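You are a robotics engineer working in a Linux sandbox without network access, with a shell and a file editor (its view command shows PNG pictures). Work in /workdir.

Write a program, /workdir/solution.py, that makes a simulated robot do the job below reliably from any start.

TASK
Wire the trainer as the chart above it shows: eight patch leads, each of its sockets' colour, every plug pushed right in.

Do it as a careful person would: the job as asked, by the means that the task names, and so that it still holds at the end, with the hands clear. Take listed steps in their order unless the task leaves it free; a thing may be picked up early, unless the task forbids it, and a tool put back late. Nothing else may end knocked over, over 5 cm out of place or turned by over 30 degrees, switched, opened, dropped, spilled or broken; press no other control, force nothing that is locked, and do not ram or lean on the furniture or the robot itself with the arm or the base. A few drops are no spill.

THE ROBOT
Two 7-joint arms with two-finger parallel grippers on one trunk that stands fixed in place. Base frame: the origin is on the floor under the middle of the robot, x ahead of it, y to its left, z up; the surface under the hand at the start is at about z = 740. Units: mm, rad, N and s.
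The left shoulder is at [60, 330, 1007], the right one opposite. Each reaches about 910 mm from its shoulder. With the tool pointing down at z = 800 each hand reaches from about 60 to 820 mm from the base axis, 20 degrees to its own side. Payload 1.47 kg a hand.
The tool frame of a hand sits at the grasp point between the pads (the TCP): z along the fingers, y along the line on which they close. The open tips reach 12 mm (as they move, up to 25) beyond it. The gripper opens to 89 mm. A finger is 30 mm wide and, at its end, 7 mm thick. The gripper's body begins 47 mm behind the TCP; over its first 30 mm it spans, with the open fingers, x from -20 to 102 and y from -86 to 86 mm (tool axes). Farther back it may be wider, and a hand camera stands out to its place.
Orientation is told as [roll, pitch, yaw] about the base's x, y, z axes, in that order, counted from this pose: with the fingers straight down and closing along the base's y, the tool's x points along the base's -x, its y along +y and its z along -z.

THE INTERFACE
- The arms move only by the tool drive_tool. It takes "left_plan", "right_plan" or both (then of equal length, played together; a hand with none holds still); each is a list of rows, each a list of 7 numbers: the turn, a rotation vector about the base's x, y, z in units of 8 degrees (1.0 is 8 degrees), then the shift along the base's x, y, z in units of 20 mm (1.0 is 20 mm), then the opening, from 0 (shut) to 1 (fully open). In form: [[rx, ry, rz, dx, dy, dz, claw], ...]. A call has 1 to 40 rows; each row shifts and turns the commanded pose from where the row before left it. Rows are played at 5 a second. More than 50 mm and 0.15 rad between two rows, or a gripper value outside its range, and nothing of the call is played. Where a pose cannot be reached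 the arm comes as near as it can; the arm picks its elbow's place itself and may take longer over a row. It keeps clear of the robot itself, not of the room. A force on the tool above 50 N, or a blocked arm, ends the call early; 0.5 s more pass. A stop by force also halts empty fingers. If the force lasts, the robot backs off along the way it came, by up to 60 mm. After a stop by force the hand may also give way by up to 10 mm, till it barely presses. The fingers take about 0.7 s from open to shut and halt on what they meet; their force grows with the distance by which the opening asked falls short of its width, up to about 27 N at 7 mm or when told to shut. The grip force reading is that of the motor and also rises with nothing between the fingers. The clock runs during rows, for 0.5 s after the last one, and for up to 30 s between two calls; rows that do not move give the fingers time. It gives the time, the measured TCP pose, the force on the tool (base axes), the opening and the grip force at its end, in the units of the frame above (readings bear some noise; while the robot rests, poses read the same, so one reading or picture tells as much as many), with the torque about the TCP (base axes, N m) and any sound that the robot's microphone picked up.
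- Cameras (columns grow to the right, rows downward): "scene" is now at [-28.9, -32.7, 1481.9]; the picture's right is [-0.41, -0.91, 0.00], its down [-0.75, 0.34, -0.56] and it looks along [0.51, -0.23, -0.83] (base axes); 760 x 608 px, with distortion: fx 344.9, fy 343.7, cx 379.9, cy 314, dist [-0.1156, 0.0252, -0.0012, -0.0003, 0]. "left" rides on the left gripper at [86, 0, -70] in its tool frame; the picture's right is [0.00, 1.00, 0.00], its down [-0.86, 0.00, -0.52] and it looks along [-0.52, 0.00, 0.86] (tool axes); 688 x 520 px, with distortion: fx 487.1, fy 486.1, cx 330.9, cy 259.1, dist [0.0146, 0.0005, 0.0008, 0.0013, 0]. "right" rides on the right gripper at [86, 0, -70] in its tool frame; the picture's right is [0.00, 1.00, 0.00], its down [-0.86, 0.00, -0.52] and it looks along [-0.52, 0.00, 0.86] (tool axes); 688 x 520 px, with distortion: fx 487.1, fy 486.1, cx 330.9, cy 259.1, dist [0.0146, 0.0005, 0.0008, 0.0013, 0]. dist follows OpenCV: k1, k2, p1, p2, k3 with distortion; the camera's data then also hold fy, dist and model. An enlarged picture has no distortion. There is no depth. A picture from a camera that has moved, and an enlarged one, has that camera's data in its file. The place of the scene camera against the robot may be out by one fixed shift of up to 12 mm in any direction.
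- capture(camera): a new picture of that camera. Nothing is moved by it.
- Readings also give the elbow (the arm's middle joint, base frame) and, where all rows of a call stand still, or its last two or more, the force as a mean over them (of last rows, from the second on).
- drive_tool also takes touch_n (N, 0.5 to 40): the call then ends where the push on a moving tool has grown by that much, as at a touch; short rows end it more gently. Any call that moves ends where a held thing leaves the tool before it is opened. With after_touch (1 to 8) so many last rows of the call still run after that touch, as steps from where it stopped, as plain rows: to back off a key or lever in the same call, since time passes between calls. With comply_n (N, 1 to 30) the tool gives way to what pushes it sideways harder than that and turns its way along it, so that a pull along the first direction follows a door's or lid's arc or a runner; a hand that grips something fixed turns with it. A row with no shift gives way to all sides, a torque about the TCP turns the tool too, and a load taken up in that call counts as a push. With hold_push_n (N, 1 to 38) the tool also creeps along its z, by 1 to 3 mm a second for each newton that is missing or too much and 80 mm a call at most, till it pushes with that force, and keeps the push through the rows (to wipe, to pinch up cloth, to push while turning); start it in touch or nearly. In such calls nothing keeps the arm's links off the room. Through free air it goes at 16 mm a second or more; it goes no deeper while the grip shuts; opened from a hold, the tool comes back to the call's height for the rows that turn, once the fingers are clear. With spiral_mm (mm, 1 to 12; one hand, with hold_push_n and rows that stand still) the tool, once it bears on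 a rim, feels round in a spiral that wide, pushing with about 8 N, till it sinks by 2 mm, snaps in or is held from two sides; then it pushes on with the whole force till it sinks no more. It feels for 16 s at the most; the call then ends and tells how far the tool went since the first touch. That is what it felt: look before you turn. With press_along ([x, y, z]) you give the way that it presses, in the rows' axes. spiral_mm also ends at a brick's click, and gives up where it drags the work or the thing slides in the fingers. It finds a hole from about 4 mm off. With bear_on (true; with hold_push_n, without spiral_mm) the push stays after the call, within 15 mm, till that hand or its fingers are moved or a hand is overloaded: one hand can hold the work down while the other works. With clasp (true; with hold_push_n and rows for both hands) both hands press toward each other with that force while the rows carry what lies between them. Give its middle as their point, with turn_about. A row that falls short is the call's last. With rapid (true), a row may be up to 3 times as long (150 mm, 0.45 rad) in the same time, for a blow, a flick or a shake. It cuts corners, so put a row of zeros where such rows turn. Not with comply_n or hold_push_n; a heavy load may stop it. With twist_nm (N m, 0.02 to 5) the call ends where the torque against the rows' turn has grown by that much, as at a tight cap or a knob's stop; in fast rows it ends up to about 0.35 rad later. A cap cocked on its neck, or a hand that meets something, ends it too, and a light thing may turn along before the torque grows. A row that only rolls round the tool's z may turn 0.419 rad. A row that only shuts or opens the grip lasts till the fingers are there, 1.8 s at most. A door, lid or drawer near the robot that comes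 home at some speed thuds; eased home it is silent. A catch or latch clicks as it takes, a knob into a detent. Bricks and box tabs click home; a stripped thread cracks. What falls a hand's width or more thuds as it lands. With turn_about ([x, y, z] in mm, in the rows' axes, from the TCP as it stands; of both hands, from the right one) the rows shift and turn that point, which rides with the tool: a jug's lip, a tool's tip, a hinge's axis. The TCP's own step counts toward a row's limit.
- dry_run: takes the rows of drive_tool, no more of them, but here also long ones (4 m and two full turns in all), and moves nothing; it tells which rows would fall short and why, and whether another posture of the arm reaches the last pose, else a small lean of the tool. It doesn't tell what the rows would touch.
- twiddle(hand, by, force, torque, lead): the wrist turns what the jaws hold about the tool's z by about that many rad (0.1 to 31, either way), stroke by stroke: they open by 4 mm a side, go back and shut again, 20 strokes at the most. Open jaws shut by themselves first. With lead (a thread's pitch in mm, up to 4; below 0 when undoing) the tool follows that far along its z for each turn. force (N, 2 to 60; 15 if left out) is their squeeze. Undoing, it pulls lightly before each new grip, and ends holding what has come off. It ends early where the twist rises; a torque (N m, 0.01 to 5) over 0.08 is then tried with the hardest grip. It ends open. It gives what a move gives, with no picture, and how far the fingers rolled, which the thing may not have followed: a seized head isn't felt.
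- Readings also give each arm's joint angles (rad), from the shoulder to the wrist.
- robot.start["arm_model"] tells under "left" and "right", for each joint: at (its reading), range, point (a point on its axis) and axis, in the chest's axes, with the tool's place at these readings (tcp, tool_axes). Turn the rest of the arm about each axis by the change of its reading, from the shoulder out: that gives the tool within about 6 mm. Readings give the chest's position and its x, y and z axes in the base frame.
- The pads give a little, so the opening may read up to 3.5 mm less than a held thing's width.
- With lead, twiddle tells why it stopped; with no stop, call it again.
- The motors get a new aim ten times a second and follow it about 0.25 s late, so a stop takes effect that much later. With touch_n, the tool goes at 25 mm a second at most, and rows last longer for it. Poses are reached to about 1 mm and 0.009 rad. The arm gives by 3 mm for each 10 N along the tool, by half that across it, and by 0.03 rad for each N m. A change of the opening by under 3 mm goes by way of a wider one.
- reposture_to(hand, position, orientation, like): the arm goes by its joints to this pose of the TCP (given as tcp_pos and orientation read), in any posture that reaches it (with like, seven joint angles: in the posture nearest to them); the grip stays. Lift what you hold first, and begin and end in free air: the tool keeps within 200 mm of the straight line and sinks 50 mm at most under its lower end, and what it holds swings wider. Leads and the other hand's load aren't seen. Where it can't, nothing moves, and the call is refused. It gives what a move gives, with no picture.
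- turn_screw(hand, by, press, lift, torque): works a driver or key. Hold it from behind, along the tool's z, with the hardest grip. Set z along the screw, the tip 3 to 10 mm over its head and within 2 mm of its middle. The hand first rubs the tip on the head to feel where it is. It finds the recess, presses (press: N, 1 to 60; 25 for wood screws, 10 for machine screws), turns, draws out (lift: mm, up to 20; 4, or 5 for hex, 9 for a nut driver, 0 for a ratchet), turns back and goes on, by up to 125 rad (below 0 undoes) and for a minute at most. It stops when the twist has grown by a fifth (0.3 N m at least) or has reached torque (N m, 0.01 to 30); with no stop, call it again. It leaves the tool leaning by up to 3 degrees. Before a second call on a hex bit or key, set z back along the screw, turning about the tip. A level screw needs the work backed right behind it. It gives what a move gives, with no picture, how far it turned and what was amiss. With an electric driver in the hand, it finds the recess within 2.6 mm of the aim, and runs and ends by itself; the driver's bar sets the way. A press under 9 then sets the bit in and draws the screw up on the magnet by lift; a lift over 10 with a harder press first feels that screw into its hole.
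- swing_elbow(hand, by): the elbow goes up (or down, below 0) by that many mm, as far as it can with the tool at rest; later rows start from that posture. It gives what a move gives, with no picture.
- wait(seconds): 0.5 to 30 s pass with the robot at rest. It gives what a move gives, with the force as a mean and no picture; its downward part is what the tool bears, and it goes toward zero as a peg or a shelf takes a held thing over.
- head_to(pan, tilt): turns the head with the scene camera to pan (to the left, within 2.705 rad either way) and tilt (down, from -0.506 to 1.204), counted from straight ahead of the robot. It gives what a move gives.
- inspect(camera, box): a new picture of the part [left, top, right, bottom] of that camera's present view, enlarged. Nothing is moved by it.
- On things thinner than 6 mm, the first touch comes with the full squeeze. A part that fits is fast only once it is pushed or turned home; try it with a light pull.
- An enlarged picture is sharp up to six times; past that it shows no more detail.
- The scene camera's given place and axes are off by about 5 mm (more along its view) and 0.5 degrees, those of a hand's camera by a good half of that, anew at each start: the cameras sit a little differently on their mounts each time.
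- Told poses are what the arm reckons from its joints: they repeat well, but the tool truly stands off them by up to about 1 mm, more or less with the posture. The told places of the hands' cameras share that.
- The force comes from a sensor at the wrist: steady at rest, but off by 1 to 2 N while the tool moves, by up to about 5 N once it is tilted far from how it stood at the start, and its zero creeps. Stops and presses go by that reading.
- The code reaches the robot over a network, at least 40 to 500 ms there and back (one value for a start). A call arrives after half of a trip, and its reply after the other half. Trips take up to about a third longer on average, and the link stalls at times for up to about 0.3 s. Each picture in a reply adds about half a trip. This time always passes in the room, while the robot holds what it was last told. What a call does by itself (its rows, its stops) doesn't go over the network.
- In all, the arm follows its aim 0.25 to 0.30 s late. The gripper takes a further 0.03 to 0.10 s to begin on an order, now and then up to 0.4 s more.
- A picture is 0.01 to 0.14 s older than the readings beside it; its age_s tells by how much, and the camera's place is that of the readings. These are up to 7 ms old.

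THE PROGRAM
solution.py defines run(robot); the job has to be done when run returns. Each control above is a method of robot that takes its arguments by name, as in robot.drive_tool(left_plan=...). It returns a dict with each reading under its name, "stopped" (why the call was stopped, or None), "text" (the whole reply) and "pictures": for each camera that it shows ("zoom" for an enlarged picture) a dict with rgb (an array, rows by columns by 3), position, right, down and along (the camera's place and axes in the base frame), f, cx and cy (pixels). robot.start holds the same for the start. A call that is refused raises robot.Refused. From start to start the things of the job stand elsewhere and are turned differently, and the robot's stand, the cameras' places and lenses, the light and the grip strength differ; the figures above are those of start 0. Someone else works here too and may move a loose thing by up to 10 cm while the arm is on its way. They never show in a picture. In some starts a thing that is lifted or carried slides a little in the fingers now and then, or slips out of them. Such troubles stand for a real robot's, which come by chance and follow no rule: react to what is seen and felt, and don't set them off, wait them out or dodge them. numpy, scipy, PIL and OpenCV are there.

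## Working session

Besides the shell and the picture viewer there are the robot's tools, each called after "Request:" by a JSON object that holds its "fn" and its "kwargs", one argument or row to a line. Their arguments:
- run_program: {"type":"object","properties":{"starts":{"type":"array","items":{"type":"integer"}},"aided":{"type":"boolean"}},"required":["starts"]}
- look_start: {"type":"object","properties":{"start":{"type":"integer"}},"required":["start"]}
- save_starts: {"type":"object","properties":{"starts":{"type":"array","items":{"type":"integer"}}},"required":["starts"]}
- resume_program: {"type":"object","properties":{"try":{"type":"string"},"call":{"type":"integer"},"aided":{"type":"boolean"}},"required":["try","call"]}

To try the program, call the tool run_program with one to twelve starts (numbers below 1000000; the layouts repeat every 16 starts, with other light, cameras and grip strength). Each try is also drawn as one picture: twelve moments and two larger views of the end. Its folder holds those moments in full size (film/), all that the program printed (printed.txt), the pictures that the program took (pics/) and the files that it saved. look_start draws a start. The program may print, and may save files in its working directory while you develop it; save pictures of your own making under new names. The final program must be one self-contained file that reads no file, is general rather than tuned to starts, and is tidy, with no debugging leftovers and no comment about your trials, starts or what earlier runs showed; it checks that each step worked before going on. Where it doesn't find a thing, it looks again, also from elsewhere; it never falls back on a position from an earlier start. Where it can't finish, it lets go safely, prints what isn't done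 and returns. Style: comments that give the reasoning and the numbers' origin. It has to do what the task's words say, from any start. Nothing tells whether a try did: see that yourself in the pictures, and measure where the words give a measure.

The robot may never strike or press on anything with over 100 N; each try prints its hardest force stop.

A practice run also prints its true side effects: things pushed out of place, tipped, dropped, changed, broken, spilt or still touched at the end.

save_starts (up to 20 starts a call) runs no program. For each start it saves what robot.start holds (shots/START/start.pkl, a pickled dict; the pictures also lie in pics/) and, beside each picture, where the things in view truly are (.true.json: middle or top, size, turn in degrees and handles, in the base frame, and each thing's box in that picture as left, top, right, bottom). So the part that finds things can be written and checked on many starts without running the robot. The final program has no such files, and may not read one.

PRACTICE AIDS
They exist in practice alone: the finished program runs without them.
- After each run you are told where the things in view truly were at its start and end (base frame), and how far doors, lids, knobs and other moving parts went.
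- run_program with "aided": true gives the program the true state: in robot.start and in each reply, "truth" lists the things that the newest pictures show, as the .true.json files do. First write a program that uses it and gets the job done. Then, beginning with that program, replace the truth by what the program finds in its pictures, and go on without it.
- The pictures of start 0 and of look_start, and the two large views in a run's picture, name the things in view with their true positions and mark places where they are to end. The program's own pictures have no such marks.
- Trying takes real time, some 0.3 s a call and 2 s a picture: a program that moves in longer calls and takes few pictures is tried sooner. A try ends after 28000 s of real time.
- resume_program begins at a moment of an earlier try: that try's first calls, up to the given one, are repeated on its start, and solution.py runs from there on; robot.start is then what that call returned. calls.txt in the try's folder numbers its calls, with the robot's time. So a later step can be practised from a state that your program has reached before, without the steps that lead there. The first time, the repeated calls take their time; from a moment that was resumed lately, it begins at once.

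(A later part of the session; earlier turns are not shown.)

```bash
cd /workdir; cat src/45_plugs.py
```

```text
class Plug:
    """A plug: its colour, the middle of its body's front face and the way its pin points."""

    def __init__(self, colour, face, pin, outline=1.0):
        self.colour, self.face, self.pin = colour, np.array(face, float), unit(pin)
        self.outline = outline      # share of its outline that the picture showed clearly
        self.around = None          # maps of the cords and the other plugs that lie beside it

    def at(self, behind):
        return self.face - np.multiply.outer(behind, self.pin)

    def matches(self, other, within=12.0):
        """Whether two sightings are of the same plug. Neighbours lie at least 13 mm apart."""
        return (self.colour == other.colour and self.pin @ other.pin > 0.9
                and np.linalg.norm(self.at(15) - other.at(15)) < within)

    def turned(self, degrees, behind):
        """The plug swung round on the bench, about a point of its axis."""
        pin = turn(UP, degrees) @ self.pin
        return Plug(self.colour, self.at(behind) + behind * pin, pin)

    def rims(self):
        """Points on the rims of body and cone; the plug's outline is their hull."""
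        t = np.linspace(0, 2 * np.pi, 20, endpoint=False)[:, None]
        side = unit(np.cross(self.pin, [0.01, 0.02, 1]))
        ring = np.cos(t) * side + np.sin(t) * np.cross(side, self.pin)
        return np.vstack([self.at(0) + BODY_R * ring, self.at(BODY_LEN) + BODY_R * ring,
                          self.at(PLUG_LEN) + TAIL_R * ring])


def seated_plug(bench, socket, colour=None):
    return Plug(colour, bench.point(SOCKETS[socket]), bench.way(-FACE_N))


def coloured(view, plug, colours):
    """The share of a plug's body that has one of these colours in a picture. Its front half is left
    out, since a socket's ring would show there."""
    side = unit(np.cross(plug.pin, plug.face - view.eye))
    points = plug.at(np.arange(18.0, BODY_LEN, 2))[:, None] + np.arange(-4, 5, 2)[:, None] * side
    return view.sample(np.max([view.colours()[c] for c in colours], axis=0), points).mean()


def fit_plug(view, place, x, spread, reaches=(3.5, 2.0, 1.5)):
    """Fit the outline of the plug place(x) to its colour's edges. x is held to its first value
    within `spread`; `reaches` (mm) is how far edges are sought in each round. Returns x and the plug."""
    first = x = np.array(x, float)
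    plug = place(x)
    chance = view.colours()[plug.colour]
    scale = view.K[0, 0] / ((plug.at(15) - view.eye) @ view.axes[:, 2])      # pixels to the mm
    for reach in reaches:
        uv = view.project(place(x).rims())
        hull = cv2.convexHull(uv.astype(np.float32), returnPoints=False)[:, 0]
        sides = uv[np.roll(hull, -1)] - uv[hull]
        ends = np.r_[0, np.cumsum(np.linalg.norm(sides, axis=1))]
        along = (np.arange(80) + 0.5) / 80 * ends[-1]
        k = np.searchsorted(ends, along) - 1
        share = ((along - ends[k]) / (ends[k + 1] - ends[k]))[:, None]

        def outline(x):
            uv = view.project(place(x).rims())
            return uv[hull[k]] * (1 - share) + uv[np.roll(hull, -1)[k]] * share

        spots = outline(x)
        normal = unit(sides[k][:, ::-1] * [1, -1])
        normal *= np.sign(((spots - spots.mean(0)) * normal).sum(1))[:, None]
        t = np.linspace(-1, 1, 29) * max(reach * scale, 3.0)
        profile = cv2.remap(chance, *(spots[:, None] + t[:, None] * normal[:, None]).astype(np.float32)
                            .transpose(2, 0, 1), cv2.INTER_LINEAR)
        # Only stretches with the colour inside and none outside count: the cord, or another
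        # plug of the same colour, spoils the rest.
        clean = (profile[:, :3].min(1) > 0.55) & (profile[:, -3:].max(1) < 0.35)
        edge = t[0] + (t[1] - t[0]) * (np.clip(2 * profile - 0.5, 0, 1).sum(1) - 0.5)
        found = spots + edge[:, None] * normal

        def misfit(v):
            # The last unknown widens the outline all round, as blur does to a patch of colour.
            off = (((outline(v[:-1]) - found) * normal).sum(1) + v[-1]) / max(0.4 * scale, 0.7)
            return np.r_[off * clean, (v[:-1] - first) / spread, v[-1] / 0.5]

        fit = least_squares(misfit, np.r_[x, 0], loss="soft_l1", max_nfev=12)
        x = fit.x[:-1]
    plug = place(x)
    plug.outline = (clean & (np.abs(fit.fun[:80]) < 2)).mean()
    return x, plug


def hull_mask(view, solids):
    """The pixels covered by convex solids, each given by its corners."""
    mask = np.zeros(view.rgb.shape[:2], np.uint8)
    for corners in solids:
        corners = corners[(corners - view.eye) @ view.axes[:, 2] > 5]
        if len(corners) > 2:
            cv2.fillConvexPoly(mask, cv2.convexHull(view.project(corners).astype(np.int32)), 1)
    return mask


def hidden_mask(view, bench, plugged):
    """Where a picture doesn't show the bench top: trainer, plugs in it, chart and own fingers."""
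    profile = [(BOX_FRONT, 0), (BOX_FRONT, 23), (68, BOX_TOP), (BOX_BACK, BOX_TOP), (BOX_BACK, 0)]
    solids = [bench.point([(x, y, z) for x, z in profile for y in np.linspace(-BOX_SIDE, BOX_SIDE, 9)]),
              bench.point([CHART_FOOT + u * CHART_UP + [0, y, 0] for u in np.linspace(0, 330, 9)
                           for y in np.linspace(-CHART_SIDE, CHART_SIDE, 9)])]
    solids += [seated_plug(bench, s).rims() for s in plugged]
    return hull_mask(view, solids + view.fingers)


class Flat:
    """A picture laid out flat on a plane at some height over the bench, in squares of 1 mm."""

    ANGLES = np.radians(np.arange(0, 360, 7.5))
    MARGIN = 45

    def __init__(self, view, bench, plugged, height):
        x, y = np.meshgrid(np.arange(BENCH_FRONT - 40, BENCH_BACK, 1.0), np.arange(-650, 650, 1.0), indexing="ij")
        self.points = bench.point(np.stack([x, y, np.full_like(x, height)], -1))
        self.uv = view.project(self.points).astype(np.float32)
        self.free = 1 - hidden_mask(view, bench, plugged)

    def of(self, image):
        return cv2.remap(image * self.free, self.uv[..., 0], self.uv[..., 1], cv2.INTER_LINEAR)

    def match(self, flat, cells, parts):
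        """Score a pattern at these cells, for each of the ANGLES. Its parts are (points, weight), with
        points given as mm behind the cell and mm to the side."""
        points = np.array([p for part, _ in parts for p in part], float)
        weights = np.concatenate([[w / len(part)] * len(part) for part, w in parts])
        ways = np.column_stack([np.cos(self.ANGLES), np.sin(self.ANGLES)])[:, None]
        offsets = np.rint(-points[:, :1] * ways + points[:, 1:] * ways[..., ::-1] * [-1, 1]).astype(int) + self.MARGIN
        flat = np.pad(flat, self.MARGIN)
        return np.array([flat[cells[:, :1] + o[:, 0], cells[:, 1:] + o[:, 1]] @ weights for o in offsets])


def lying_plugs(view, bench, plugged, colours=COLOURS):
    """The plugs that lie on the bench in a picture."""
    plane, plugs = Flat(view, bench, plugged, BODY_R), []
    # A plug seen from above, from the middle of its body: body and cone, and round about it.
    # What differs between its two ends tells which way it points.
    body = [(a, s) for a in range(-14, 15, 4) for s in (-4, 0, 4)]
    rear = [(a, s) for a in (18, 21) for s in (-2, 2)] + [(a, 0) for a in (24, 27, 30)]
    beside = [(a, s) for a in range(-13, 15, 5) for s in (-11, 11)]
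    bare = [(-22, s) for s in (-4, 0, 4)] + [(-25, 0), (-28, 0)] + [(a, s) for a in (25, 29) for s in (-7, 7)]
    for colour in colours:
        flat = plane.of(view.colours()[colour])
        thick = cv2.blur(flat, (7, 7)) > 0.7        # a cord alone is too thin for this
        cells = np.argwhere(thick[::2, ::2]) * 2
        if not 0 < len(cells) < 20000:
            continue
        score = plane.match(flat, cells, ((body, 0.7), (rear, 0.3), (beside, -0.3), (bare, -0.3)))
        best, taken = score.max(0), []
        for k in np.argsort(-best):
            if best[k] < 0.6:
                break
            middle = plane.points[tuple(cells[k])]
            if any(np.linalg.norm(p.at(np.arange(-4, 44, 3.0)) - middle, axis=1).min() < 9.5 for p in taken):
                continue

            def place(v):
                pin = bench.way([np.cos(v[2]), np.sin(v[2]), 0])
                return Plug(colour, middle + [v[0], v[1], 0] + pin * BODY_LEN / 2, pin)

            taken.append(fit_plug(view, place, [0, 0, plane.ANGLES[score[:, k].argmax()]], [3, 3, 0.15])[1])
        # One that hangs over the edge may look much like one that lies beyond it.
        plugs += [p for p in taken if p.outline > 0.4 and bench.local(p.at(BODY_LEN))[0] > BENCH_FRONT]
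    return plugs


def bare_cords(view, bench, plugged, colour, near):
    """Straight stretches of cord with room for a finger on each side, the nearest to a point first.
    Each is given as a plug whose face is the stretch's middle."""
    plane, found = Flat(view, bench, plugged, CORD_R), []
    own, every = plane.of(view.colours()[colour]), plane.of(np.max(list(view.colours().values()), axis=0))
    x, y, _ = np.moveaxis(bench.local(plane.points), -1, 0)
    # The loops of finished leads hang over the bench up to 70 mm from the trainer.
    cells = np.argwhere((own > 0.5) & (x > BENCH_FRONT + 8) & ((x < BOX_FRONT - 70) | (np.abs(y) > BOX_SIDE + 25))
                        & (np.linalg.norm(plane.points - near, axis=2) < 220))
    if not len(cells):
        return found
    line = plane.match(own, cells, [([(a, 0) for a in range(-12, 13, 2)], 1.0)])
    sides = plane.match(every, cells, [([(a, side * s) for a in range(-16, 17, 4) for s in (6, 9, 12, 15, 18)
                                         for side in (-1, 1)], 1.0)])
    score = np.where(line > 0.5, line - 8 * sides, -np.inf)
    points = plane.points[tuple(cells.T)]
    for k in np.argsort(np.linalg.norm(points - near, axis=1) / 60 - score.max(0)):
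        if score[:, k].max() > 0 and all(np.linalg.norm(points[k] - p.face) > 20 for p in found):
            angle = plane.ANGLES[score[:, k].argmax()]
            found.append(Plug(colour, points[k], bench.way([np.cos(angle), np.sin(angle), 0])))
    return found


def surroundings(view, plug, others):
    """Two maps in squares of 1 mm, with a lying plug's face in the middle: of everything that the
    picture shows of leads beside it, and of what among that stands as high as a plug."""
    own = cv2.dilate(hull_mask(view, [plug.rims()]), np.ones((3, 3), np.uint8),
                     iterations=int(np.ceil(1.5 * view.K[0, 0] / np.linalg.norm(plug.face - view.eye))))
    other = np.max([chance * (1 - own) if colour == plug.colour else chance
                    for colour, chance in view.colours().items()], axis=0)
    steps = np.arange(-AROUND, AROUND + 1.0)
    points = plug.at(steps)[:, None] + steps[:, None] * np.cross(UP, plug.pin)
    leads = view.sample(other, points - 2 * UP)
    # Even two cords side by side are under 7 mm wide. Pins have no colour, and are added.
    high = cv2.morphologyEx((leads > 0.5).astype(np.uint8), cv2.MORPH_OPEN, cv2.getStructuringElement(cv2.MORPH_ELLIPSE, (7, 7)))
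    for pin in (p.at(np.arange(-PIN_LEN, 0, 2)) for p in others if p is not plug):
        high |= np.linalg.norm(points[:, :, None] - pin, axis=3).min(2) < 2.5
    return leads, high


def tied_to(view, plug, others):
    """For each of the other plugs, whether its colour runs on to it from a plug in the picture."""
    if not others:
        return []
    # Grown by about 4 mm, a cord is still in one piece where another one crosses it.
    grow = int(4 * view.K[0, 0] / np.linalg.norm(plug.face - view.eye)) * 2 + 1
    parts = ndimage.label(cv2.dilate((view.colours()[plug.colour] > 0.4).astype(np.uint8), np.ones((grow, grow))))[0]
    labels = [set(parts[hull_mask(view, [p.rims()]) > 0]) - {0} for p in [plug] + others]
    return [int(bool(labels[0] & own)) for own in labels[1:]]


def gripped_plug(view, pose, likely):
    """How a plug sits in the fingers (tool axes), or None if it can't be made out. `likely` gives
    its place along its own axis, which the camera can't tell, as it sees the plug nearly end-on.

    Two arcs show on the hand's side: the rim of the body's face, as the first sharp edge beyond the
    body, and the end of the tail, which is lighter than the cone below it."""
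    back, side = np.cross(likely.pin, [0, 1, 0]), np.array([0, 1.0, 0])
    image = cv2.GaussianBlur(view.rgb.astype(np.float32), (0, 0), 0.8)
    shifts, asides, t = np.arange(-10, 10, 0.1), np.arange(-1.5, 1.6, 0.25), np.linspace(-0.9, 0.9, 15)[:, None]

    def arcs(behind, radius):
        points = (likely.at(behind) + radius * (np.cos(t) * back + np.sin(t) * side)
                  + shifts[:, None, None, None] * back + asides[:, None, None] * side)
        return view.sample(image, pose[0] + points.reshape(len(shifts), -1, 3) @ pose[1].T).reshape(points.shape)

    def step(values, reach):
        return np.roll(values, -reach, 0) - np.roll(values, reach, 0)

    rim = np.percentile(np.linalg.norm(step(arcs(0, BODY_R), 4), axis=3), 35, axis=2)[5:-5].max(1)
    # The plug is seldom more than 3 mm off its usual place; an edge further off is more often a shadow.
    likelier = rim * np.exp(-(shifts[5:-5] / 5) ** 2)
    peaks = np.flatnonzero((rim == ndimage.maximum_filter1d(rim, 15)) & (likelier > max(18, 0.3 * likelier.max())))
    if not len(peaks):
        return None
    front = shifts[5 + peaks[0]]
    light = np.log(arcs(PLUG_LEN, TAIL_R).max(3) + 10).mean(2)
    # Taking off the broad change leaves the sharp one, without the shading of the cone.
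    end = (step(light, 9) / 3 - step(light, 3))[10:-10].max(1)
    end *= np.exp(-((shifts[10:-10] + 0.5 * front) / 7) ** 2)
    rear = shifts[10 + end.argmax()] if end.max() > 0.02 else 0.0
    DEV_log("gripped", "front %.1f (%.0f) rear %.1f (%.3f)" % (front, rim[peaks[0]], rear, end.max()))  # DEV
    face = likely.face + front * back
    return Plug(likely.colour, face, face - likely.at(PLUG_LEN) - rear * back)



def plug_at_hand(view, likely):
    """A lying plug that is between the fingers or near them, about where `likely` is. None if it can't be
    made out. It is seen from behind and in their shadow, so its edges are poor; instead each way it may lie
    is scored by the colour at points just inside its outline, less that at points just outside."""
    def ring(behind, radius, angles):
        return [(behind - 20, radius * np.sin(a), radius * np.cos(a)) for a in np.radians(angles)]

    inside = ring(5, 4, (-60, 0, 60)) + ring(15, 5, (-90, 90)) + ring(29, 5.2, (-110, -90, 90, 110)) + ring(36, 3.2, (-120, -90, 90, 120))
    outside = ring(0, 8, (-60, 0, 60)) + ring(15, 8, (-90, 90)) + ring(31, 7.2, (-140, -120, 120, 140)) + ring(38, 5, (-130, -110, 110, 130))
    tries = np.array(list(itertools.product(range(-40, 31, 2), range(-10, 11), range(-24, 25, 6))))      # ahead, aside, degrees
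    across, chance = np.cross(UP, likely.pin), colour_maps(view.rgb, 0.02)[likely.colour]
    pins = Rotation.from_euler("z", tries[:, 2:], degrees=True).apply(likely.pin)
    middles = likely.at(20 - tries[:, 0]) + tries[:, 1:2] * across
    frames = np.stack([-pins, np.cross(UP, pins), np.broadcast_to(UP, pins.shape)], 1)
    within, without = (view.sample(chance, middles[:, None] + np.array(points) @ frames).mean(1) for points in (inside, outside))
    score = within - without - np.abs(tries) @ [0.002, 0.004, 0.002]
    ahead, aside, degrees = np.average(tries, 0, np.exp((score - score.max()) / 0.02))
    DEV["score"] = score.max(), (ahead, aside, degrees)  # DEV
    DEV_log("at hand %.1f %.1f %.0f score %.2f" % (ahead, aside, degrees, score.max()))  # DEV
    found = Plug(likely.colour, likely.at(-ahead) + aside * across, likely.pin).turned(degrees, 20)
    return found if score.max() > 0.55 else None
```

```bash
cd /workdir; cat src/55_plans.py
```

```text
# The fingers meet a plug at 60 degrees: steeper, the gripper would touch the trainer's face when
# the plug is in; flatter, the camera would touch the bench when it is picked up.
SLANT = 60.0
GRIP_BEHIND = 19.0      # the fingertip's middle behind the plug's face: 6 mm spare at the socket
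OPEN, NARROW = 26.0, 18.5       # openings that fit between a lead's two plugs, and beside another lead
RELEASE = 17.0          # the opening that fits between sockets
CAGE = 14.0             # the opening in which a 13 mm plug lies free but can't turn
HANG = 287.0            # how far a plug is lifted when the lead's other pin leaves the bench
ARC = 26.0              # the cord arcs out of a level plug, and hangs this far behind its tail
READY = 150.0           # the height at which the hand has room to swivel over the bench
HEADINGS = (45, 0, 90)  # of a held plug as its lead is laid, in degrees from the wall
PATIENCE = 12           # setbacks after which a lead is given up
DRAG = 70.0             # a plug dragged by a little more than its length lies in line with the pull

# How the fingers take a lying plug: at what angle to its pin, how far turned about the upright
# (180: with the camera over the pin), how far behind its face, and how wide open.
Grip = namedtuple("Grip", "slant twist behind opening", defaults=(SLANT, 0, GRIP_BEHIND, OPEN))
USUAL = Grip()


def skew(grip):
    """By how much the closing fingers turn the plug, as they bring it square to themselves."""
    return (grip.twist + 90) % 180 - 90


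def squared(grip):
    return grip._replace(twist=grip.twist - skew(grip))


def grasp_pose(plug, bench, grip=USUAL):
    """The tool's pose round a lying plug, with the lowest corner of its pads on the bench."""
    axes = turn(UP, grip.twist) @ hold_frame(plug.pin * [1, 1, 0], UP, grip.slant)
    tip = plug.at(grip.behind)
    tip[2] = bench.origin[2] + PAD_CORNER[0] * abs(axes[2, 0])
    return tip - PAD_CORNER[2] * axes[:, 2], axes


def bite(grip):
    """The length of a plug's body that the pads get between them. Leaning, they reach down to its
    middle only near their lowest corner."""
    lean = np.cos(np.radians(grip.slant))
    toward = np.array([max(-15, 15 - BODY_R / max(abs(lean), 0.01)), 15])
    ends = grip.behind + toward * np.copysign(1, lean) * np.cos(np.radians(grip.twist))
    return np.ptp(np.clip(ends, 0, BODY_LEN + 3))


def askew(grip):
    """Whether the pads get too short a hold on a plug to bring it square to themselves."""
    return skew(grip) != 0 and bite(grip) < 20


def crowding(plug, grip=USUAL):
    """The square mm of cords, and of other plugs, where the fingers come down and close."""
    if plug.around is None:
        return 0.0, 0.0
    lean, half = np.cos(np.radians(grip.slant)), int(grip.opening / 2 + 8.5)      # a finger is 7 mm thick
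    # Counted toward the pads' lowest corner, beyond which a leaning finger overhangs the bench.
    toward, aside = np.meshgrid(np.arange(-15, 16 + 12 * abs(lean)), np.arange(-half, half + 1.0))
    behind = toward * np.copysign(1, lean)
    c, s = np.cos(np.radians(grip.twist)), np.sin(np.radians(grip.twist))
    cells = tuple(np.rint([grip.behind + c * behind + s * aside, c * aside - s * behind]).astype(int) + AROUND)
    # Away from that corner the fingers slope up over a cord that lies flat.
    weight = np.where((15 - toward) * abs(lean) < 5, 1.0, 0.4)
    return float((plug.around[0][cells] * weight).sum()), float(plug.around[1][cells].sum())


def hover_pose(grasp):
    """From here the camera sees the plug ahead of the fingertips."""
    return grasp[0] + 16 * UP - 80 * grasp[1][:, 2], grasp[1]


def shifted(pose, shift):
    return pose[0] + shift, pose[1]


def camera_room(bench, plug, socket):
    """How far to the side of the cord that arcs out of a socket the camera comes down, when its
    free plug is taken by the usual grip. Pressed down, the arc would shove the plug away."""
    position, axes = grasp_pose(plug, bench)
    fingers, camera = bench.local([position, position + axes @ Arm.CAMERA])[:, 1] - SOCKETS[socket, 1]
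    return camera * np.sign(fingers)


def swing(bench, pin, goal):
    """The turn about the upright, in degrees, from one heading of a plug to another. Of two ways
    that are nearly as long it is the one by which the pin points away from the trainer, since by
    the other a plugged cord winds round the fingers."""
    first, last = (np.degrees(np.arctan2(-p @ bench.axes[:, 1], -p @ bench.axes[:, 0])) for p in (pin, goal))
    return last - first if abs(last - first) < 235 else (last - first + 180) % 360 - 180


def moving_poses(bench, plug, grip, place):
    """Lift a plug, carry it over and lower it till it is nearly at its place."""
    lifted = shifted(grasp_pose(plug, bench, grip), 60 * UP - 15 * plug.pin)
    target = grasp_pose(place, bench, squared(grip))
    over = shifted(target, 60 * UP)
    halfway = (lifted[0] + over[0]) / 2, turn(UP, (swing(bench, plug.pin, place.pin) - skew(grip)) / 2) @ lifted[1]
    return [lifted, halfway, over, shifted(target, 16 * UP)]


def lifting_poses(bench, plug, over):
    """Lift a lead by this plug: straight up at first, since the pin may be next to the trainer's side,
    then to over a point. A plug under the chart's corner is first drawn back from there."""
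    grasp, pin = grasp_pose(plug, bench), usual_hold(None).at(-PIN_LEN)
    for back in (15, 45, 75, 105):
        poses = [shifted(grasp, height * UP - back * plug.pin) for height in ((170,) if back == 15 else (35, 170))]
        poses += [hanging_pose(bench, over, plug.pin, HANG + h) for h in (-60, 30)]
        path = line_of_poses(shifted(poses[-3], -60 * UP), poses[-3]) + line_of_poses(*poses[-3:-1]) + poses[-1:]
        if bench.gap(np.array([position + axes @ pin for position, axes in path])).min() > 8:
            return poses
    return None


def hanging_pose(bench, below, pin, height):
    """The tool's pose that holds a plug level along `pin`, with its cord hanging over a point."""
    return shifted(grasp_pose(Plug(None, below + (ARC + PLUG_LEN) * pin, pin), bench), height * UP)


def laying_poses(bench, free, pin):
    """With the held plug along `pin`: lower the hanging one and drag it till it lies as `free`.
    Held 180 mm high, the cord is just taut 145 mm from the lying plug's tail."""
    touch = free.at(-PIN_LEN - DRAG)
    return [hanging_pose(bench, touch, pin, HANG + 30), hanging_pose(bench, touch, pin, HANG - 10),
            hanging_pose(bench, free.at(PLUG_LEN + 145), pin, 180)]


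def lead_line(bench, socket, free):
    """About where a lead with one plug in lies: straight out from its socket, then round to the free plug."""
    root, tail = bench.point([-105, SOCKETS[socket, 1], 0]), free.at(PLUG_LEN)
    corner = bench.point([bench.local(tail)[0] - 10, SOCKETS[socket, 1], 0])
    t = np.linspace(0, 1, 24)[:, None]
    return np.vstack([(1 - t) ** 2 * root + 2 * t * (1 - t) * corner + t ** 2 * tail, free.at(np.arange(34, -16, -8))])


def nearest(points, others):
    """For each point, the distance to the nearest of the others."""
    return np.linalg.norm(points[:, None] - others, axis=2).min(1, initial=np.inf)


def as_held(plug, pose):
    """A plug in the axes of the tool."""
    return Plug(plug.colour, (plug.face - pose[0]) @ pose[1], plug.pin @ pose[1])


def usual_hold(colour, grip=USUAL):
    """The plug in the tool's axes after a grip. The hand's camera shows it 1.4 mm nearer to the
    fingertips than its measures alone would put it."""
    plug = Plug(colour, (BODY_R - 1.4) * UP, [1, 0, 0])
    return as_held(plug, grasp_pose(plug, Bench(np.zeros(3), 0), squared(grip)))


def slant_of(held):
    return np.degrees(np.arctan2(-held.pin[0], held.pin[2]))


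def pin_pose(held, tip, pin, back):
    """The tool's pose that puts the held plug's pin tip at a point, pointing along `pin`."""
    axes = hold_frame(pin, back, slant_of(held))
    return tip - axes @ held.at(-PIN_LEN), axes


class WayIn:
    """How a hand comes to a socket: it leans over the face toward `back`, which is
    `azimuth` degrees from up the slope toward the left."""

    def __init__(self, bench, hand, socket, azimuth):
        self.bench, self.hand, self.socket, self.azimuth = bench, hand, socket, azimuth
        self.hole, self.out = bench.point(SOCKETS[socket]), bench.way(FACE_N)
        self.back = bench.way(turn(FACE_N, azimuth) @ FACE_UP)
        self.aside = np.cross(self.out, self.back)
        self.plan, self.cost = None, 0.0        # the arm's plan, from the entry in and out again

    def pose(self, held, out, back=0.0, aside=0.0):
        """The tool's pose with the pin's tip so many mm from the socket's mouth."""
        return pin_pose(held, self.hole + out * self.out + back * self.back + aside * self.aside,
                        -self.out, self.back)

    def standoff(self, held, aside=0.0):
        """Here the camera sees the socket past the plug, and bare face behind the plug."""
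        return self.pose(held, 25, 42, aside + (0 if self.socket < 8 else -8 * np.sign(self.azimuth)))

    def entry(self):
        """Where the way in begins: above the plugs that are in, and the arcs of their cords."""
        held = usual_hold(None)
        position, axes = self.standoff(held)
        height = self.bench.local(position + axes @ held.at(-PIN_LEN))[2]
        return position + self.bench.way([-40, 0, (192 if self.socket < 8 else 130) - height]), axes

    def ready(self, plug):
        """Before the hand swivels to the entry, it holds its plug level in front of the trainer,
        between the socket and a lying plug."""
        x, y, _ = self.bench.local(plug.at(PLUG_LEN))
        return self.bench.point([min(x, -150), (2 * SOCKETS[self.socket, 1] + y) / 3, 0])

    def way_out(self, pose):
        """Back along the fingers to where the plug can be seen, then clear of the cords."""
        seen = shifted(pose, -55 * pose[1][:, 2])
        return [seen, shifted(seen, 35 * self.back + 35 * self.out + 45 * UP)]

    def in_and_out(self, held):
        seated = self.pose(held, -PIN_LEN)
        return [self.standoff(held), seated, *self.way_out(seated)]

    def room(self, plugged):
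        """How far the opening fingers stay from the plugs in other sockets."""
        if not plugged:
            return np.inf
        heights = np.arange(0, PLUG_LEN + 1, 3.0)
        position, axes = self.pose(usual_hold(None), -PIN_LEN)
        x, y, z = ((self.bench.point(SOCKETS[list(plugged), None] + heights[:, None] * FACE_N) - position) @ axes).T
        # Half the gripper's width along the tool, from pictures: pad, finger, its joint, knuckles.
        half = RELEASE / 2 + np.interp(z, [-47, -30, -20, -16, 7, 9], [42, 20, 20, 13.5, 13.5, 7])
        gaps = np.array([np.abs(x) - np.where(z > -47, 15, 20), np.abs(y) - half, z - PAD_CORNER[2]])
        radius = np.interp(heights, [BODY_LEN, PLUG_LEN], [BODY_R, TAIL_R])[:, None]
        return (np.linalg.norm(np.maximum(gaps, 0), axis=0) - radius).min()


class Litter:
    """What the newest pictures showed lying on the bench: a map for each colour, and the plugs."""

    CELL = 2.0

    def __init__(self):
        self.corner = np.array([BENCH_FRONT - 30, -660.0])
        x, y = np.meshgrid(np.arange(self.corner[0], BENCH_BACK, self.CELL),
                           np.arange(self.corner[1], -self.corner[1], self.CELL), indexing="ij")
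        self.cells = np.stack([x, y, np.full_like(x, 3.0)], -1)
        self.maps = {colour: np.zeros(x.shape, bool) for colour in COLOURS}
        self.plugs = []

    def note(self, view, bench, plugged):
        """Take in a picture. Returns the plugs that it shows."""
        free = 1 - hidden_mask(view, bench, plugged)
        free[[0, -1]] = free[:, [0, -1]] = 0
        plane = bench.point(self.cells)
        seen = (view.sample(free, plane) > 0) & (np.linalg.norm(plane - view.eye, axis=2) < 700)
        for colour, chance in view.colours().items():
            self.maps[colour][seen] = view.sample(chance, plane)[seen] > 0.25
        found = lying_plugs(view, bench, plugged)
        for plug in found:
            plug.around = surroundings(view, plug, found)
        self.plugs = found + [p for p in self.plugs
                              if not seen[self.index(bench, p.at(np.array([-5, 20, 45])))].all()
                              and all(np.linalg.norm(p.at(15) - q.at(15)) > 12 for q in found)]
        return found

    def index(self, bench, points):
        k = np.rint((bench.local(points)[..., :2] - self.corner) / self.CELL).astype(int)
        return tuple(np.moveaxis(np.clip(k, 0, np.array(self.cells.shape[:2]) - 1), -1, 0))

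    def joined(self, bench, plug):
        """The cells that its colour runs on to from a plug, and the other plugs there, nearest first."""
        # Grown by a cell or two, a cord is still in one piece where another one crosses it.
        parts = ndimage.label(ndimage.binary_dilation(self.maps[plug.colour], iterations=2))[0]
        mine = np.isin(parts, parts[self.index(bench, plug.at(np.arange(5, 40, 5)))]) & (parts > 0)
        others = [p for p in self.plugs if p.colour == plug.colour and mine[self.index(bench, p.at(15))]
                  and np.linalg.norm(p.at(15) - plug.at(15)) > 12]
        return mine, sorted(others, key=lambda p: np.linalg.norm(p.face - plug.face))

    def without(self, bench, plug, mates=1):
        """The litter as it will be once a plug's lead is lifted, with `mates` more plugs on the bench."""
        (cells, others), rest = self.joined(bench, plug), copy.copy(self)
        # More plugs than that mean that another lead touches this one, and can't be told from it.
        if len(others) <= mates:
            rest.maps = {**self.maps, plug.colour: self.maps[plug.colour] & ~cells}
        rest.plugs = [p for p in self.plugs if p not in others[:mates] and not p.matches(plug)]
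        return rest

    def add(self, bench, plug):
        """Enter a plug that has been laid down but not yet seen."""
        self.maps[plug.colour][self.index(bench, plug.at(np.arange(-PIN_LEN, 100, self.CELL)))] = True

    def room(self, colours=COLOURS):
        """For each cell, the distance to the nearest lead."""
        return cv2.distanceTransform(1 - np.any([self.maps[c] for c in colours], axis=0).astype(np.uint8),
                                     cv2.DIST_L2, 3).clip(0, 500) * self.CELL
```

```bash
cd /workdir; cat src/50_rig.py; cat tmp/t1.py
```

```text
class Setback(Exception):
    """A step didn't work. The job then gets clear, looks again and goes on from what it finds."""


class Plan:
    """Ways for an arm through a line of poses: the postures in which they begin and end, and the
    cost of the worst posture on each. `pose` is the last pose, `cost` that of the best way."""

    def __init__(self, hand, first, last, costs, pose):
        self.hand, self.first, self.last, self.costs, self.pose = hand, first, last, costs, pose
        self.cost = costs.min(initial=np.inf)

    @classmethod
    def none(cls, hand):
        return cls(hand, np.zeros((0, 7)), np.zeros((0, 7)), np.zeros(0), None)


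class Rig:
    """The robot's controls, in terms of poses (position, axes) and postures."""

    def __init__(self, robot):
        self.robot, self.now = robot, dict(robot.start)
        self.arms = {h: Arm(robot.start, h) for h in HANDS}
        self.claw = {h: float(np.clip(self.width(h) / FULL_OPEN, 0, 1)) for h in HANDS}
        self.aim = {h: self.pose(h) for h in HANDS}     # the commanded poses, from which rows count
        self.parked = set()
        self.bench = None
        self.cords = np.zeros((0, 4))       # spheres round the plugged leads, which free travel keeps off
        self.sounds = ""                    # what has been heard since this was last emptied
        self.rng = np.random.default_rng(2)
        self.mounts = {}
        for hand in HANDS:
            picture = self.picture(hand)
            self.mounts[hand] = Mount(picture, self.pose(hand))
            self.mounts[hand].learn(picture, self.width(hand))

    def call(self, name, **args):
        try:
            reply = getattr(self.robot, name)(**args)
        except self.robot.Refused as refusal:
            DEV_log("refused", refusal)  # DEV
            raise Setback("%s was refused: %s" % (name, refusal))
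        self.now.update(reply)
        self.sounds += "".join(line for line in reply["text"].splitlines() if line.startswith("heard"))
        DEV_call(self, name, args, reply)  # DEV
        return reply

    def pose(self, hand):
        return (np.array(self.now[hand + "_tcp_pos"], float),
                Rotation.from_euler("xyz", self.now[hand + "_orientation"]).as_matrix() @ TOOL_DOWN)

    def joints(self, hand):
        return np.array(self.now[hand + "_joint angles"], float)

    def width(self, hand):
        return self.now[hand + "_grip_width"]

    def force(self, hand):
        return np.array(self.now[hand + "_ft_force"], float)

    def picture(self, camera):
        return self.call("capture", camera=camera)["pictures"][camera]

    def look(self, hand):
        picture, mount = self.picture(hand), self.mounts[hand]
        if not mount.known and self.width(hand) > FULL_OPEN - 3:
            mount.learn(picture, self.width(hand))
        return mount.view(picture, self.pose(hand), self.width(hand))

    def zoom(self, box):
        return View(self.call("inspect", camera="scene", box=[int(b) for b in box])["pictures"]["zoom"])

    def drive(self, hand, poses, speed=150.0, opening=None, rest=0, gently=False, **options):
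        """Move the tool along straight lines through the poses, at about `speed` mm/s; `gently`, so
        that a hanging lead doesn't swing. Returns False if the move was stopped."""
        if opening is not None:
            self.claw[hand] = float(np.clip(opening / FULL_OPEN, 0, 1))
        path = [self.aim[hand]]
        for goal in poses:
            path += line_of_poses(path[-1], goal, min(speed / 5, 45), min(speed / 1100 + 0.02, 0.14))
        path = (eased(path) if gently else path) + path[-1:] * rest
        for part in (path[k:k + 41] for k in range(0, len(path) - 1, 40)):
            rows = [[*(Rotation.from_matrix(b[1] @ a[1].T).as_rotvec(degrees=True) / 8).tolist(),
                     *((b[0] - a[0]) / 20).tolist(), self.claw[hand]] for a, b in zip(part, part[1:])]
            reply = self.call("drive_tool", **{hand + "_plan": rows}, **options)
            self.aim[hand] = part[-1]
            if "on the row's line" in reply["text"]:
                # After a touch the commanded pose stays on the way, as far along as the tool got.
                fine = part[:1] + [p for a, b in zip(part, part[1:]) for p in line_of_poses(a, b, 0.2)]
                self.aim[hand] = min(fine, key=lambda p: np.linalg.norm(p[0] - self.pose(hand)[0]))
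            elif reply["stopped"] or "now the measured" in reply["text"]:
                self.aim[hand] = self.pose(hand)
            DEV_err(self, hand)  # DEV
            if reply["stopped"]:
                return False
        return True

    def grip(self, hand, opening):
        self.drive(hand, [], opening=opening, rest=1)

    def reposture(self, hand, q):
        """Go to a posture by the joints. False if the robot refuses."""
        position, axes = self.arms[hand].pose(q)
        try:
            reply = self.call("reposture_to", hand=hand, position=position.tolist(), like=list(map(float, q)),
                              orientation=Rotation.from_matrix(axes @ TOOL_DOWN).as_euler("xyz").tolist())
        except Setback:
            return False
        self.aim[hand] = self.pose(hand) if reply["stopped"] else (position, axes)
        DEV_err(self, hand)  # DEV
        if reply["stopped"]:
            raise Setback("the %s arm was stopped: %s" % (hand, reply["stopped"]))
        return True

    def gaps(self, hand, Q, travelling=False):
        """Clearance of the links and of the hand. A plan for later leaves out an arm that will be
        parked by then, and the cords, between which the fingers have to work."""
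        centres, radii = self.arms[OTHER[hand]].bulk(self.joints(OTHER[hand]))
        if travelling:
            centres, radii = np.vstack([centres, self.cords[:, :3]]), np.r_[radii, self.cords[:, 3]]
        return self.arms[hand].clearance(Q, self.bench, (centres, radii) if travelling or OTHER[hand] in self.parked else None)

    def posture_cost(self, hand, Q, hand_gap):
        links, tool = self.gaps(hand, Q)
        cost = self.arms[hand].strain(Q) + np.clip(40 - links, 0, None) / 15
        return np.where((links > 8) & (tool > hand_gap), cost, np.inf)

    def plan(self, hand, poses, hand_gap=2.0, keep=20):
        """The ways in which an arm can carry its tool along straight lines through the poses."""
        Q = self.arms[hand].postures(poses[0], self.joints(hand))
        costs, chosen = self.posture_cost(hand, Q, hand_gap) if len(Q) else np.zeros(0), []
        for k in np.argsort(costs):
            if np.isfinite(costs[k]) and all(np.abs(Q[k] - Q[j]).max() > 0.3 for j in chosen):
                chosen.append(k)
        chosen = chosen[:keep]
        return self.extend(Plan(hand, Q[chosen], Q[chosen], costs[chosen], poses[0]), poses[1:], hand_gap)

    def extend(self, plan, poses, hand_gap=2.0):
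        """The ways of a plan that get on through further poses."""
        for pose in poses:
            if not len(plan.costs):
                break
            steps, good = self.arms[plan.hand].follow(plan.last, line_of_poses(plan.pose, pose, 35, 0.2))
            along = self.posture_cost(plan.hand, steps.reshape(-1, 7), hand_gap).reshape(steps.shape[:2])
            costs = np.maximum(plan.costs, along.max(0))
            good &= np.isfinite(costs)
            plan = Plan(plan.hand, plan.first[good], steps[-1][good], costs[good], pose)
        return plan

    def swivel_costs(self, starts, plan, anchor):
        """What it costs to go from each of some postures to each beginning of a plan by turning all
        joints evenly, with a plug in hand whose cord ends at `anchor`. The tool must keep near the
        straight way and turn little more than it has to, else the cord winds round the fingers."""
        share, shape = np.linspace(0, 1, 9)[:, None], (len(starts), len(plan.first), 9)
        Q = starts[:, None, None] + (plan.first - starts[:, None])[:, :, None] * share
        tcp, axes = (v.reshape(shape + v.shape[1:]) for v in self.arms[plan.hand].chain(Q.reshape(-1, 7))[:2])

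        def angles(A, B):
            return np.arccos(np.clip(((A * B).sum((-2, -1)) - 1) / 2, -1, 1))

        held = usual_hold(None)
        stray = np.linalg.norm(tcp - tcp[:, :, :1] * (1 - share) - tcp[:, :, -1:] * share, axis=3).max(2)
        detour = angles(axes[:, :, 1:], axes[:, :, :-1]).sum(2) - angles(axes[:, :, 0], axes[:, :, -1])
        stretch = np.linalg.norm(tcp + axes @ held.at(PLUG_LEN) - anchor, axis=3).max(2)
        height = self.bench.gap(tcp + axes @ held.at(-PIN_LEN)).min(2)
        costs = (stray / 80) ** 2 + (detour / 0.6) ** 2 + np.clip(stretch - 230, 0, None) / 10 + np.clip(65 - height, 0, None) / 6
        costs[(costs > 12) | (stretch > CORD_LEN - 5) | (axes[..., 2, 2].max(2) > 0.2)] = np.inf
        near = np.isfinite(costs)
        if near.any():
            links, tool = self.gaps(plan.hand, Q[near].reshape(-1, 7))
            costs[near] += np.where(((links > 8) & (tool > 12)).reshape(-1, 9).all(1), 0, np.inf)
        return costs + plan.costs

    def link(self, plan, following, anchor):
        """The ways of a plan from whose end the arm can swivel on into another plan."""
        if max(plan.cost, following.cost) == np.inf:
            return Plan.none(plan.hand)
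        costs = np.maximum(plan.costs, self.swivel_costs(plan.last, following, anchor).min(1))
        good = np.isfinite(costs)
        return Plan(plan.hand, plan.first[good], plan.last[good], costs[good], following.pose)

    def swivel(self, plan, anchor):
        """Turn the hand, with a plug in it, to the beginning of a plan."""
        hand = plan.hand
        for _ in range(8):
            costs = self.swivel_costs(self.joints(hand)[None], plan, anchor)[0]
            goal = plan.first[costs.argmin()]
            DEV_log("swivel", round(costs.min(), 1), round(plan.costs[costs.argmin()], 1), self.joints(hand), goal)  # DEV
            if costs.min() == np.inf:
                break
            share = self.approach(hand, goal)
            if share == 1 and np.abs(self.joints(hand) - goal).max() < 0.6:
                return
            # Where reposture_to won't go, the tool is driven over the first third of the way.
            if not share and not self.drive(hand, [self.arms[hand].pose(q) for q in np.linspace(self.joints(hand), goal, 10)[1:4]]):
                break
        raise Setback("the %s hand can't be turned with the lead in it" % hand)

    def effort(self, hand, Q):
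        """A cost for the way from the present posture: the big joints count most."""
        return np.linalg.norm((Q - self.joints(hand)) * [1, 1, 0.8, 0.8, 0.5, 0.5, 0.35], axis=-1)

    def route(self, hand, stops):
        """Postures to pass on the way to the last of `stops`, each reached by turning all joints evenly:
        these stops if that way is clear, else others. None if no way is found."""
        arm, start, goal = self.arms[hand], self.joints(hand), stops[-1]
        ends = np.array([start, goal])
        end_gaps, end_places = np.array(self.gaps(hand, ends, True)), arm.chain(ends)[0]

        def clear(A, B):
            n = int(np.abs(B - A).max() / 0.12) + 3
            Q = (A + (B - A) * np.linspace(0, 1, n)[:, None, None]).reshape(-1, 7)
            # The links keep 15 mm clear and the hand 35, except near ends that are closer than that.
            away = np.linalg.norm(arm.chain(Q)[0][:, None] - end_places, axis=2)
            needed = np.minimum([[15], [35]], (end_gaps[:, None] - 3 + np.maximum(away - 30, 0) / 6).min(2))
            return (np.array(self.gaps(hand, Q, True)) > needed).all(0).reshape(n, -1).all(0)

        if clear(start[None], goal[None])[0]:
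            return [goal]
        if clear(np.array([start] + stops[:-1]), np.array(stops)).all():
            return stops
        for spread in (0.2, 0.35, 0.6, 0.6, 1.0, 1.0):
            # Postures strewn about the straight way; one, or two in turn, are tried as a detour.
            share = self.rng.uniform(0.1, 0.9, (400, 1))
            via = np.clip(start + (goal - start) * share + self.rng.normal(size=(400, 7)) * spread,
                          arm.limits[:, 0] + 0.15, arm.limits[:, 1] - 0.15)
            via = via[clear(via, via)]
            via = via[np.argsort(np.linalg.norm(via - start, axis=1) + np.linalg.norm(via - goal, axis=1))[:60]]
            if not len(via):
                continue
            first, last = clear(start[None], via), clear(via, goal[None])
            if (first & last).any():
                return [via[(first & last).argmax()], goal]
            pairs = np.array([(a, b) for a in via[first][:10] for b in via[last][:10]])
            if len(pairs):
                linked = clear(pairs[:, 0], pairs[:, 1])
                if linked.any():
                    return [*pairs[linked.argmax()], goal]
        return None

    def travel(self, hand, goals, costs):
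        """Go through free air to the best of these postures that has a way to it. False if none has.
        The arm may end a move in another posture than it was asked to, so the rest of the way is
        checked anew after each."""
        for k in np.argsort(costs + 0.7 * self.effort(hand, goals))[:4]:
            stops = [goals[k]]
            for _ in range(10):
                stops = self.route(hand, stops)
                share = stops and self.approach(hand, stops[0])
                if share == 1 and len(stops) == 1 and np.abs(self.joints(hand) - goals[k]).max() < 0.6:
                    return True
                if not share or share == 1 and len(stops) == 1:
                    break
                stops = stops[int(share):]
        return False

    def approach(self, hand, q):
        """Go all the way to a posture, else half or a quarter of it. Returns that share, or 0.
        reposture_to strays from an even turn of the joints where that takes the tool 200 mm off
        the straight line or 50 mm under it."""
        start = self.joints(hand)
        if np.abs(q - start).max() < 0.02:
            return 1
        for share in (1, 0.5, 0.25):
            end = start + share * (q - start)
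            path = self.arms[hand].chain(np.linspace(start, end, 11))[0]
            stray = np.linalg.norm(path - np.linspace(path[0], path[-1], 11), axis=1).max()
            if stray < 170 and path[:, 2].min() > path[[0, -1], 2].min() - 40 and self.reposture(hand, end):
                return share
        return 0

    def reach(self, hand, options):
        """Travel to the best of [(pose, cost)] in free air."""
        goals, costs = np.zeros((0, 7)), np.zeros(0)
        for pose, extra in sorted(options, key=lambda o: o[1]):
            if len(goals) and (costs + 0.7 * self.effort(hand, goals)).min() < extra + 0.7:
                break
            plan = self.plan(hand, [pose], 30, keep=5)
            if len(plan.costs):
                clear = np.minimum(*self.gaps(hand, plan.first, True)) > 8
                goals, costs = np.vstack([goals, plan.first[clear]]), np.r_[costs, plan.costs[clear] + extra]
        return self.travel(hand, goals, costs)

    def look_at(self, hand, target, distance, tilts=(15, 30, 45), swing=20):
        """A picture of a point from above, tilted toward the wall by one of `tilts`, or None."""
        mount, options = self.mounts[hand], []
        for tilt, turned in itertools.product(tilts, (0, -swing, swing, -2 * swing, 2 * swing)):
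            way = turn(UP, turned) @ self.bench.way([1, 0, 0])
            along = np.sin(np.radians(tilt)) * way - np.cos(np.radians(tilt)) * UP
            right = np.cross(UP, way)
            axes = np.column_stack([right, np.cross(along, right), along]) @ mount.axes.T
            options.append(((target - along * distance - axes @ mount.eye, axes),
                            abs(tilt - tilts[0]) / 20 + abs(turned) / 25))
        if not self.reach(hand, options):
            return None
        # Wide open, the fingers leave the middle of the picture free.
        if self.claw[hand] < 1:
            self.grip(hand, FULL_OPEN)
        view = self.look(hand)
        self.grip(hand, OPEN)
        return view


exec(open('/workdir/dev/last.py').read())
DEV['file']='/dev/null'
R=[]
for run in map(int,sys.argv[1:]):
  for c in cases(run):
    if c['grip'].twist: continue
    v,p,pose,b=expected(c); plug_at_hand(v,p); c['x']=np.array([*DEV['score'][1],DEV['score'][0]]); c['grip']=tuple(c['grip']); R.append(c)
pickle.dump(R,open('tmp/last.pkl','wb'))
for kind,sl in (('B',60),('T',60),('T',90),('C',60)):
    O=np.array([c['x'] for c in R if c['kind']==kind and c['grip'][0]==sl])
    print(kind,sl,len(O),'axial',np.percentile(O[:,0],[2,10,50,90,98]),'lat',np.percentile(O[:,1],[2,50,98]),'yaw',np.percentile(O[:,2],[2,50,98]),'score',np.percentile(O[:,3],[0,10,50]))
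for c in sorted(R,key=lambda c:c['x'][0]):
    if (c['kind']=='C' and c['x'][0]>-14) or c['kind']!='C' and (abs(c['x'][0]-1)>5 or c['x'][3]<0.6 or abs(c['x'][2])>8): print(f"{c['run']}:{c['st']}:{c['n']}",c['kind'],c['x'].round(1),c['w'],c.get('det'),' '.join(c['res'][-2:])[:30])
```

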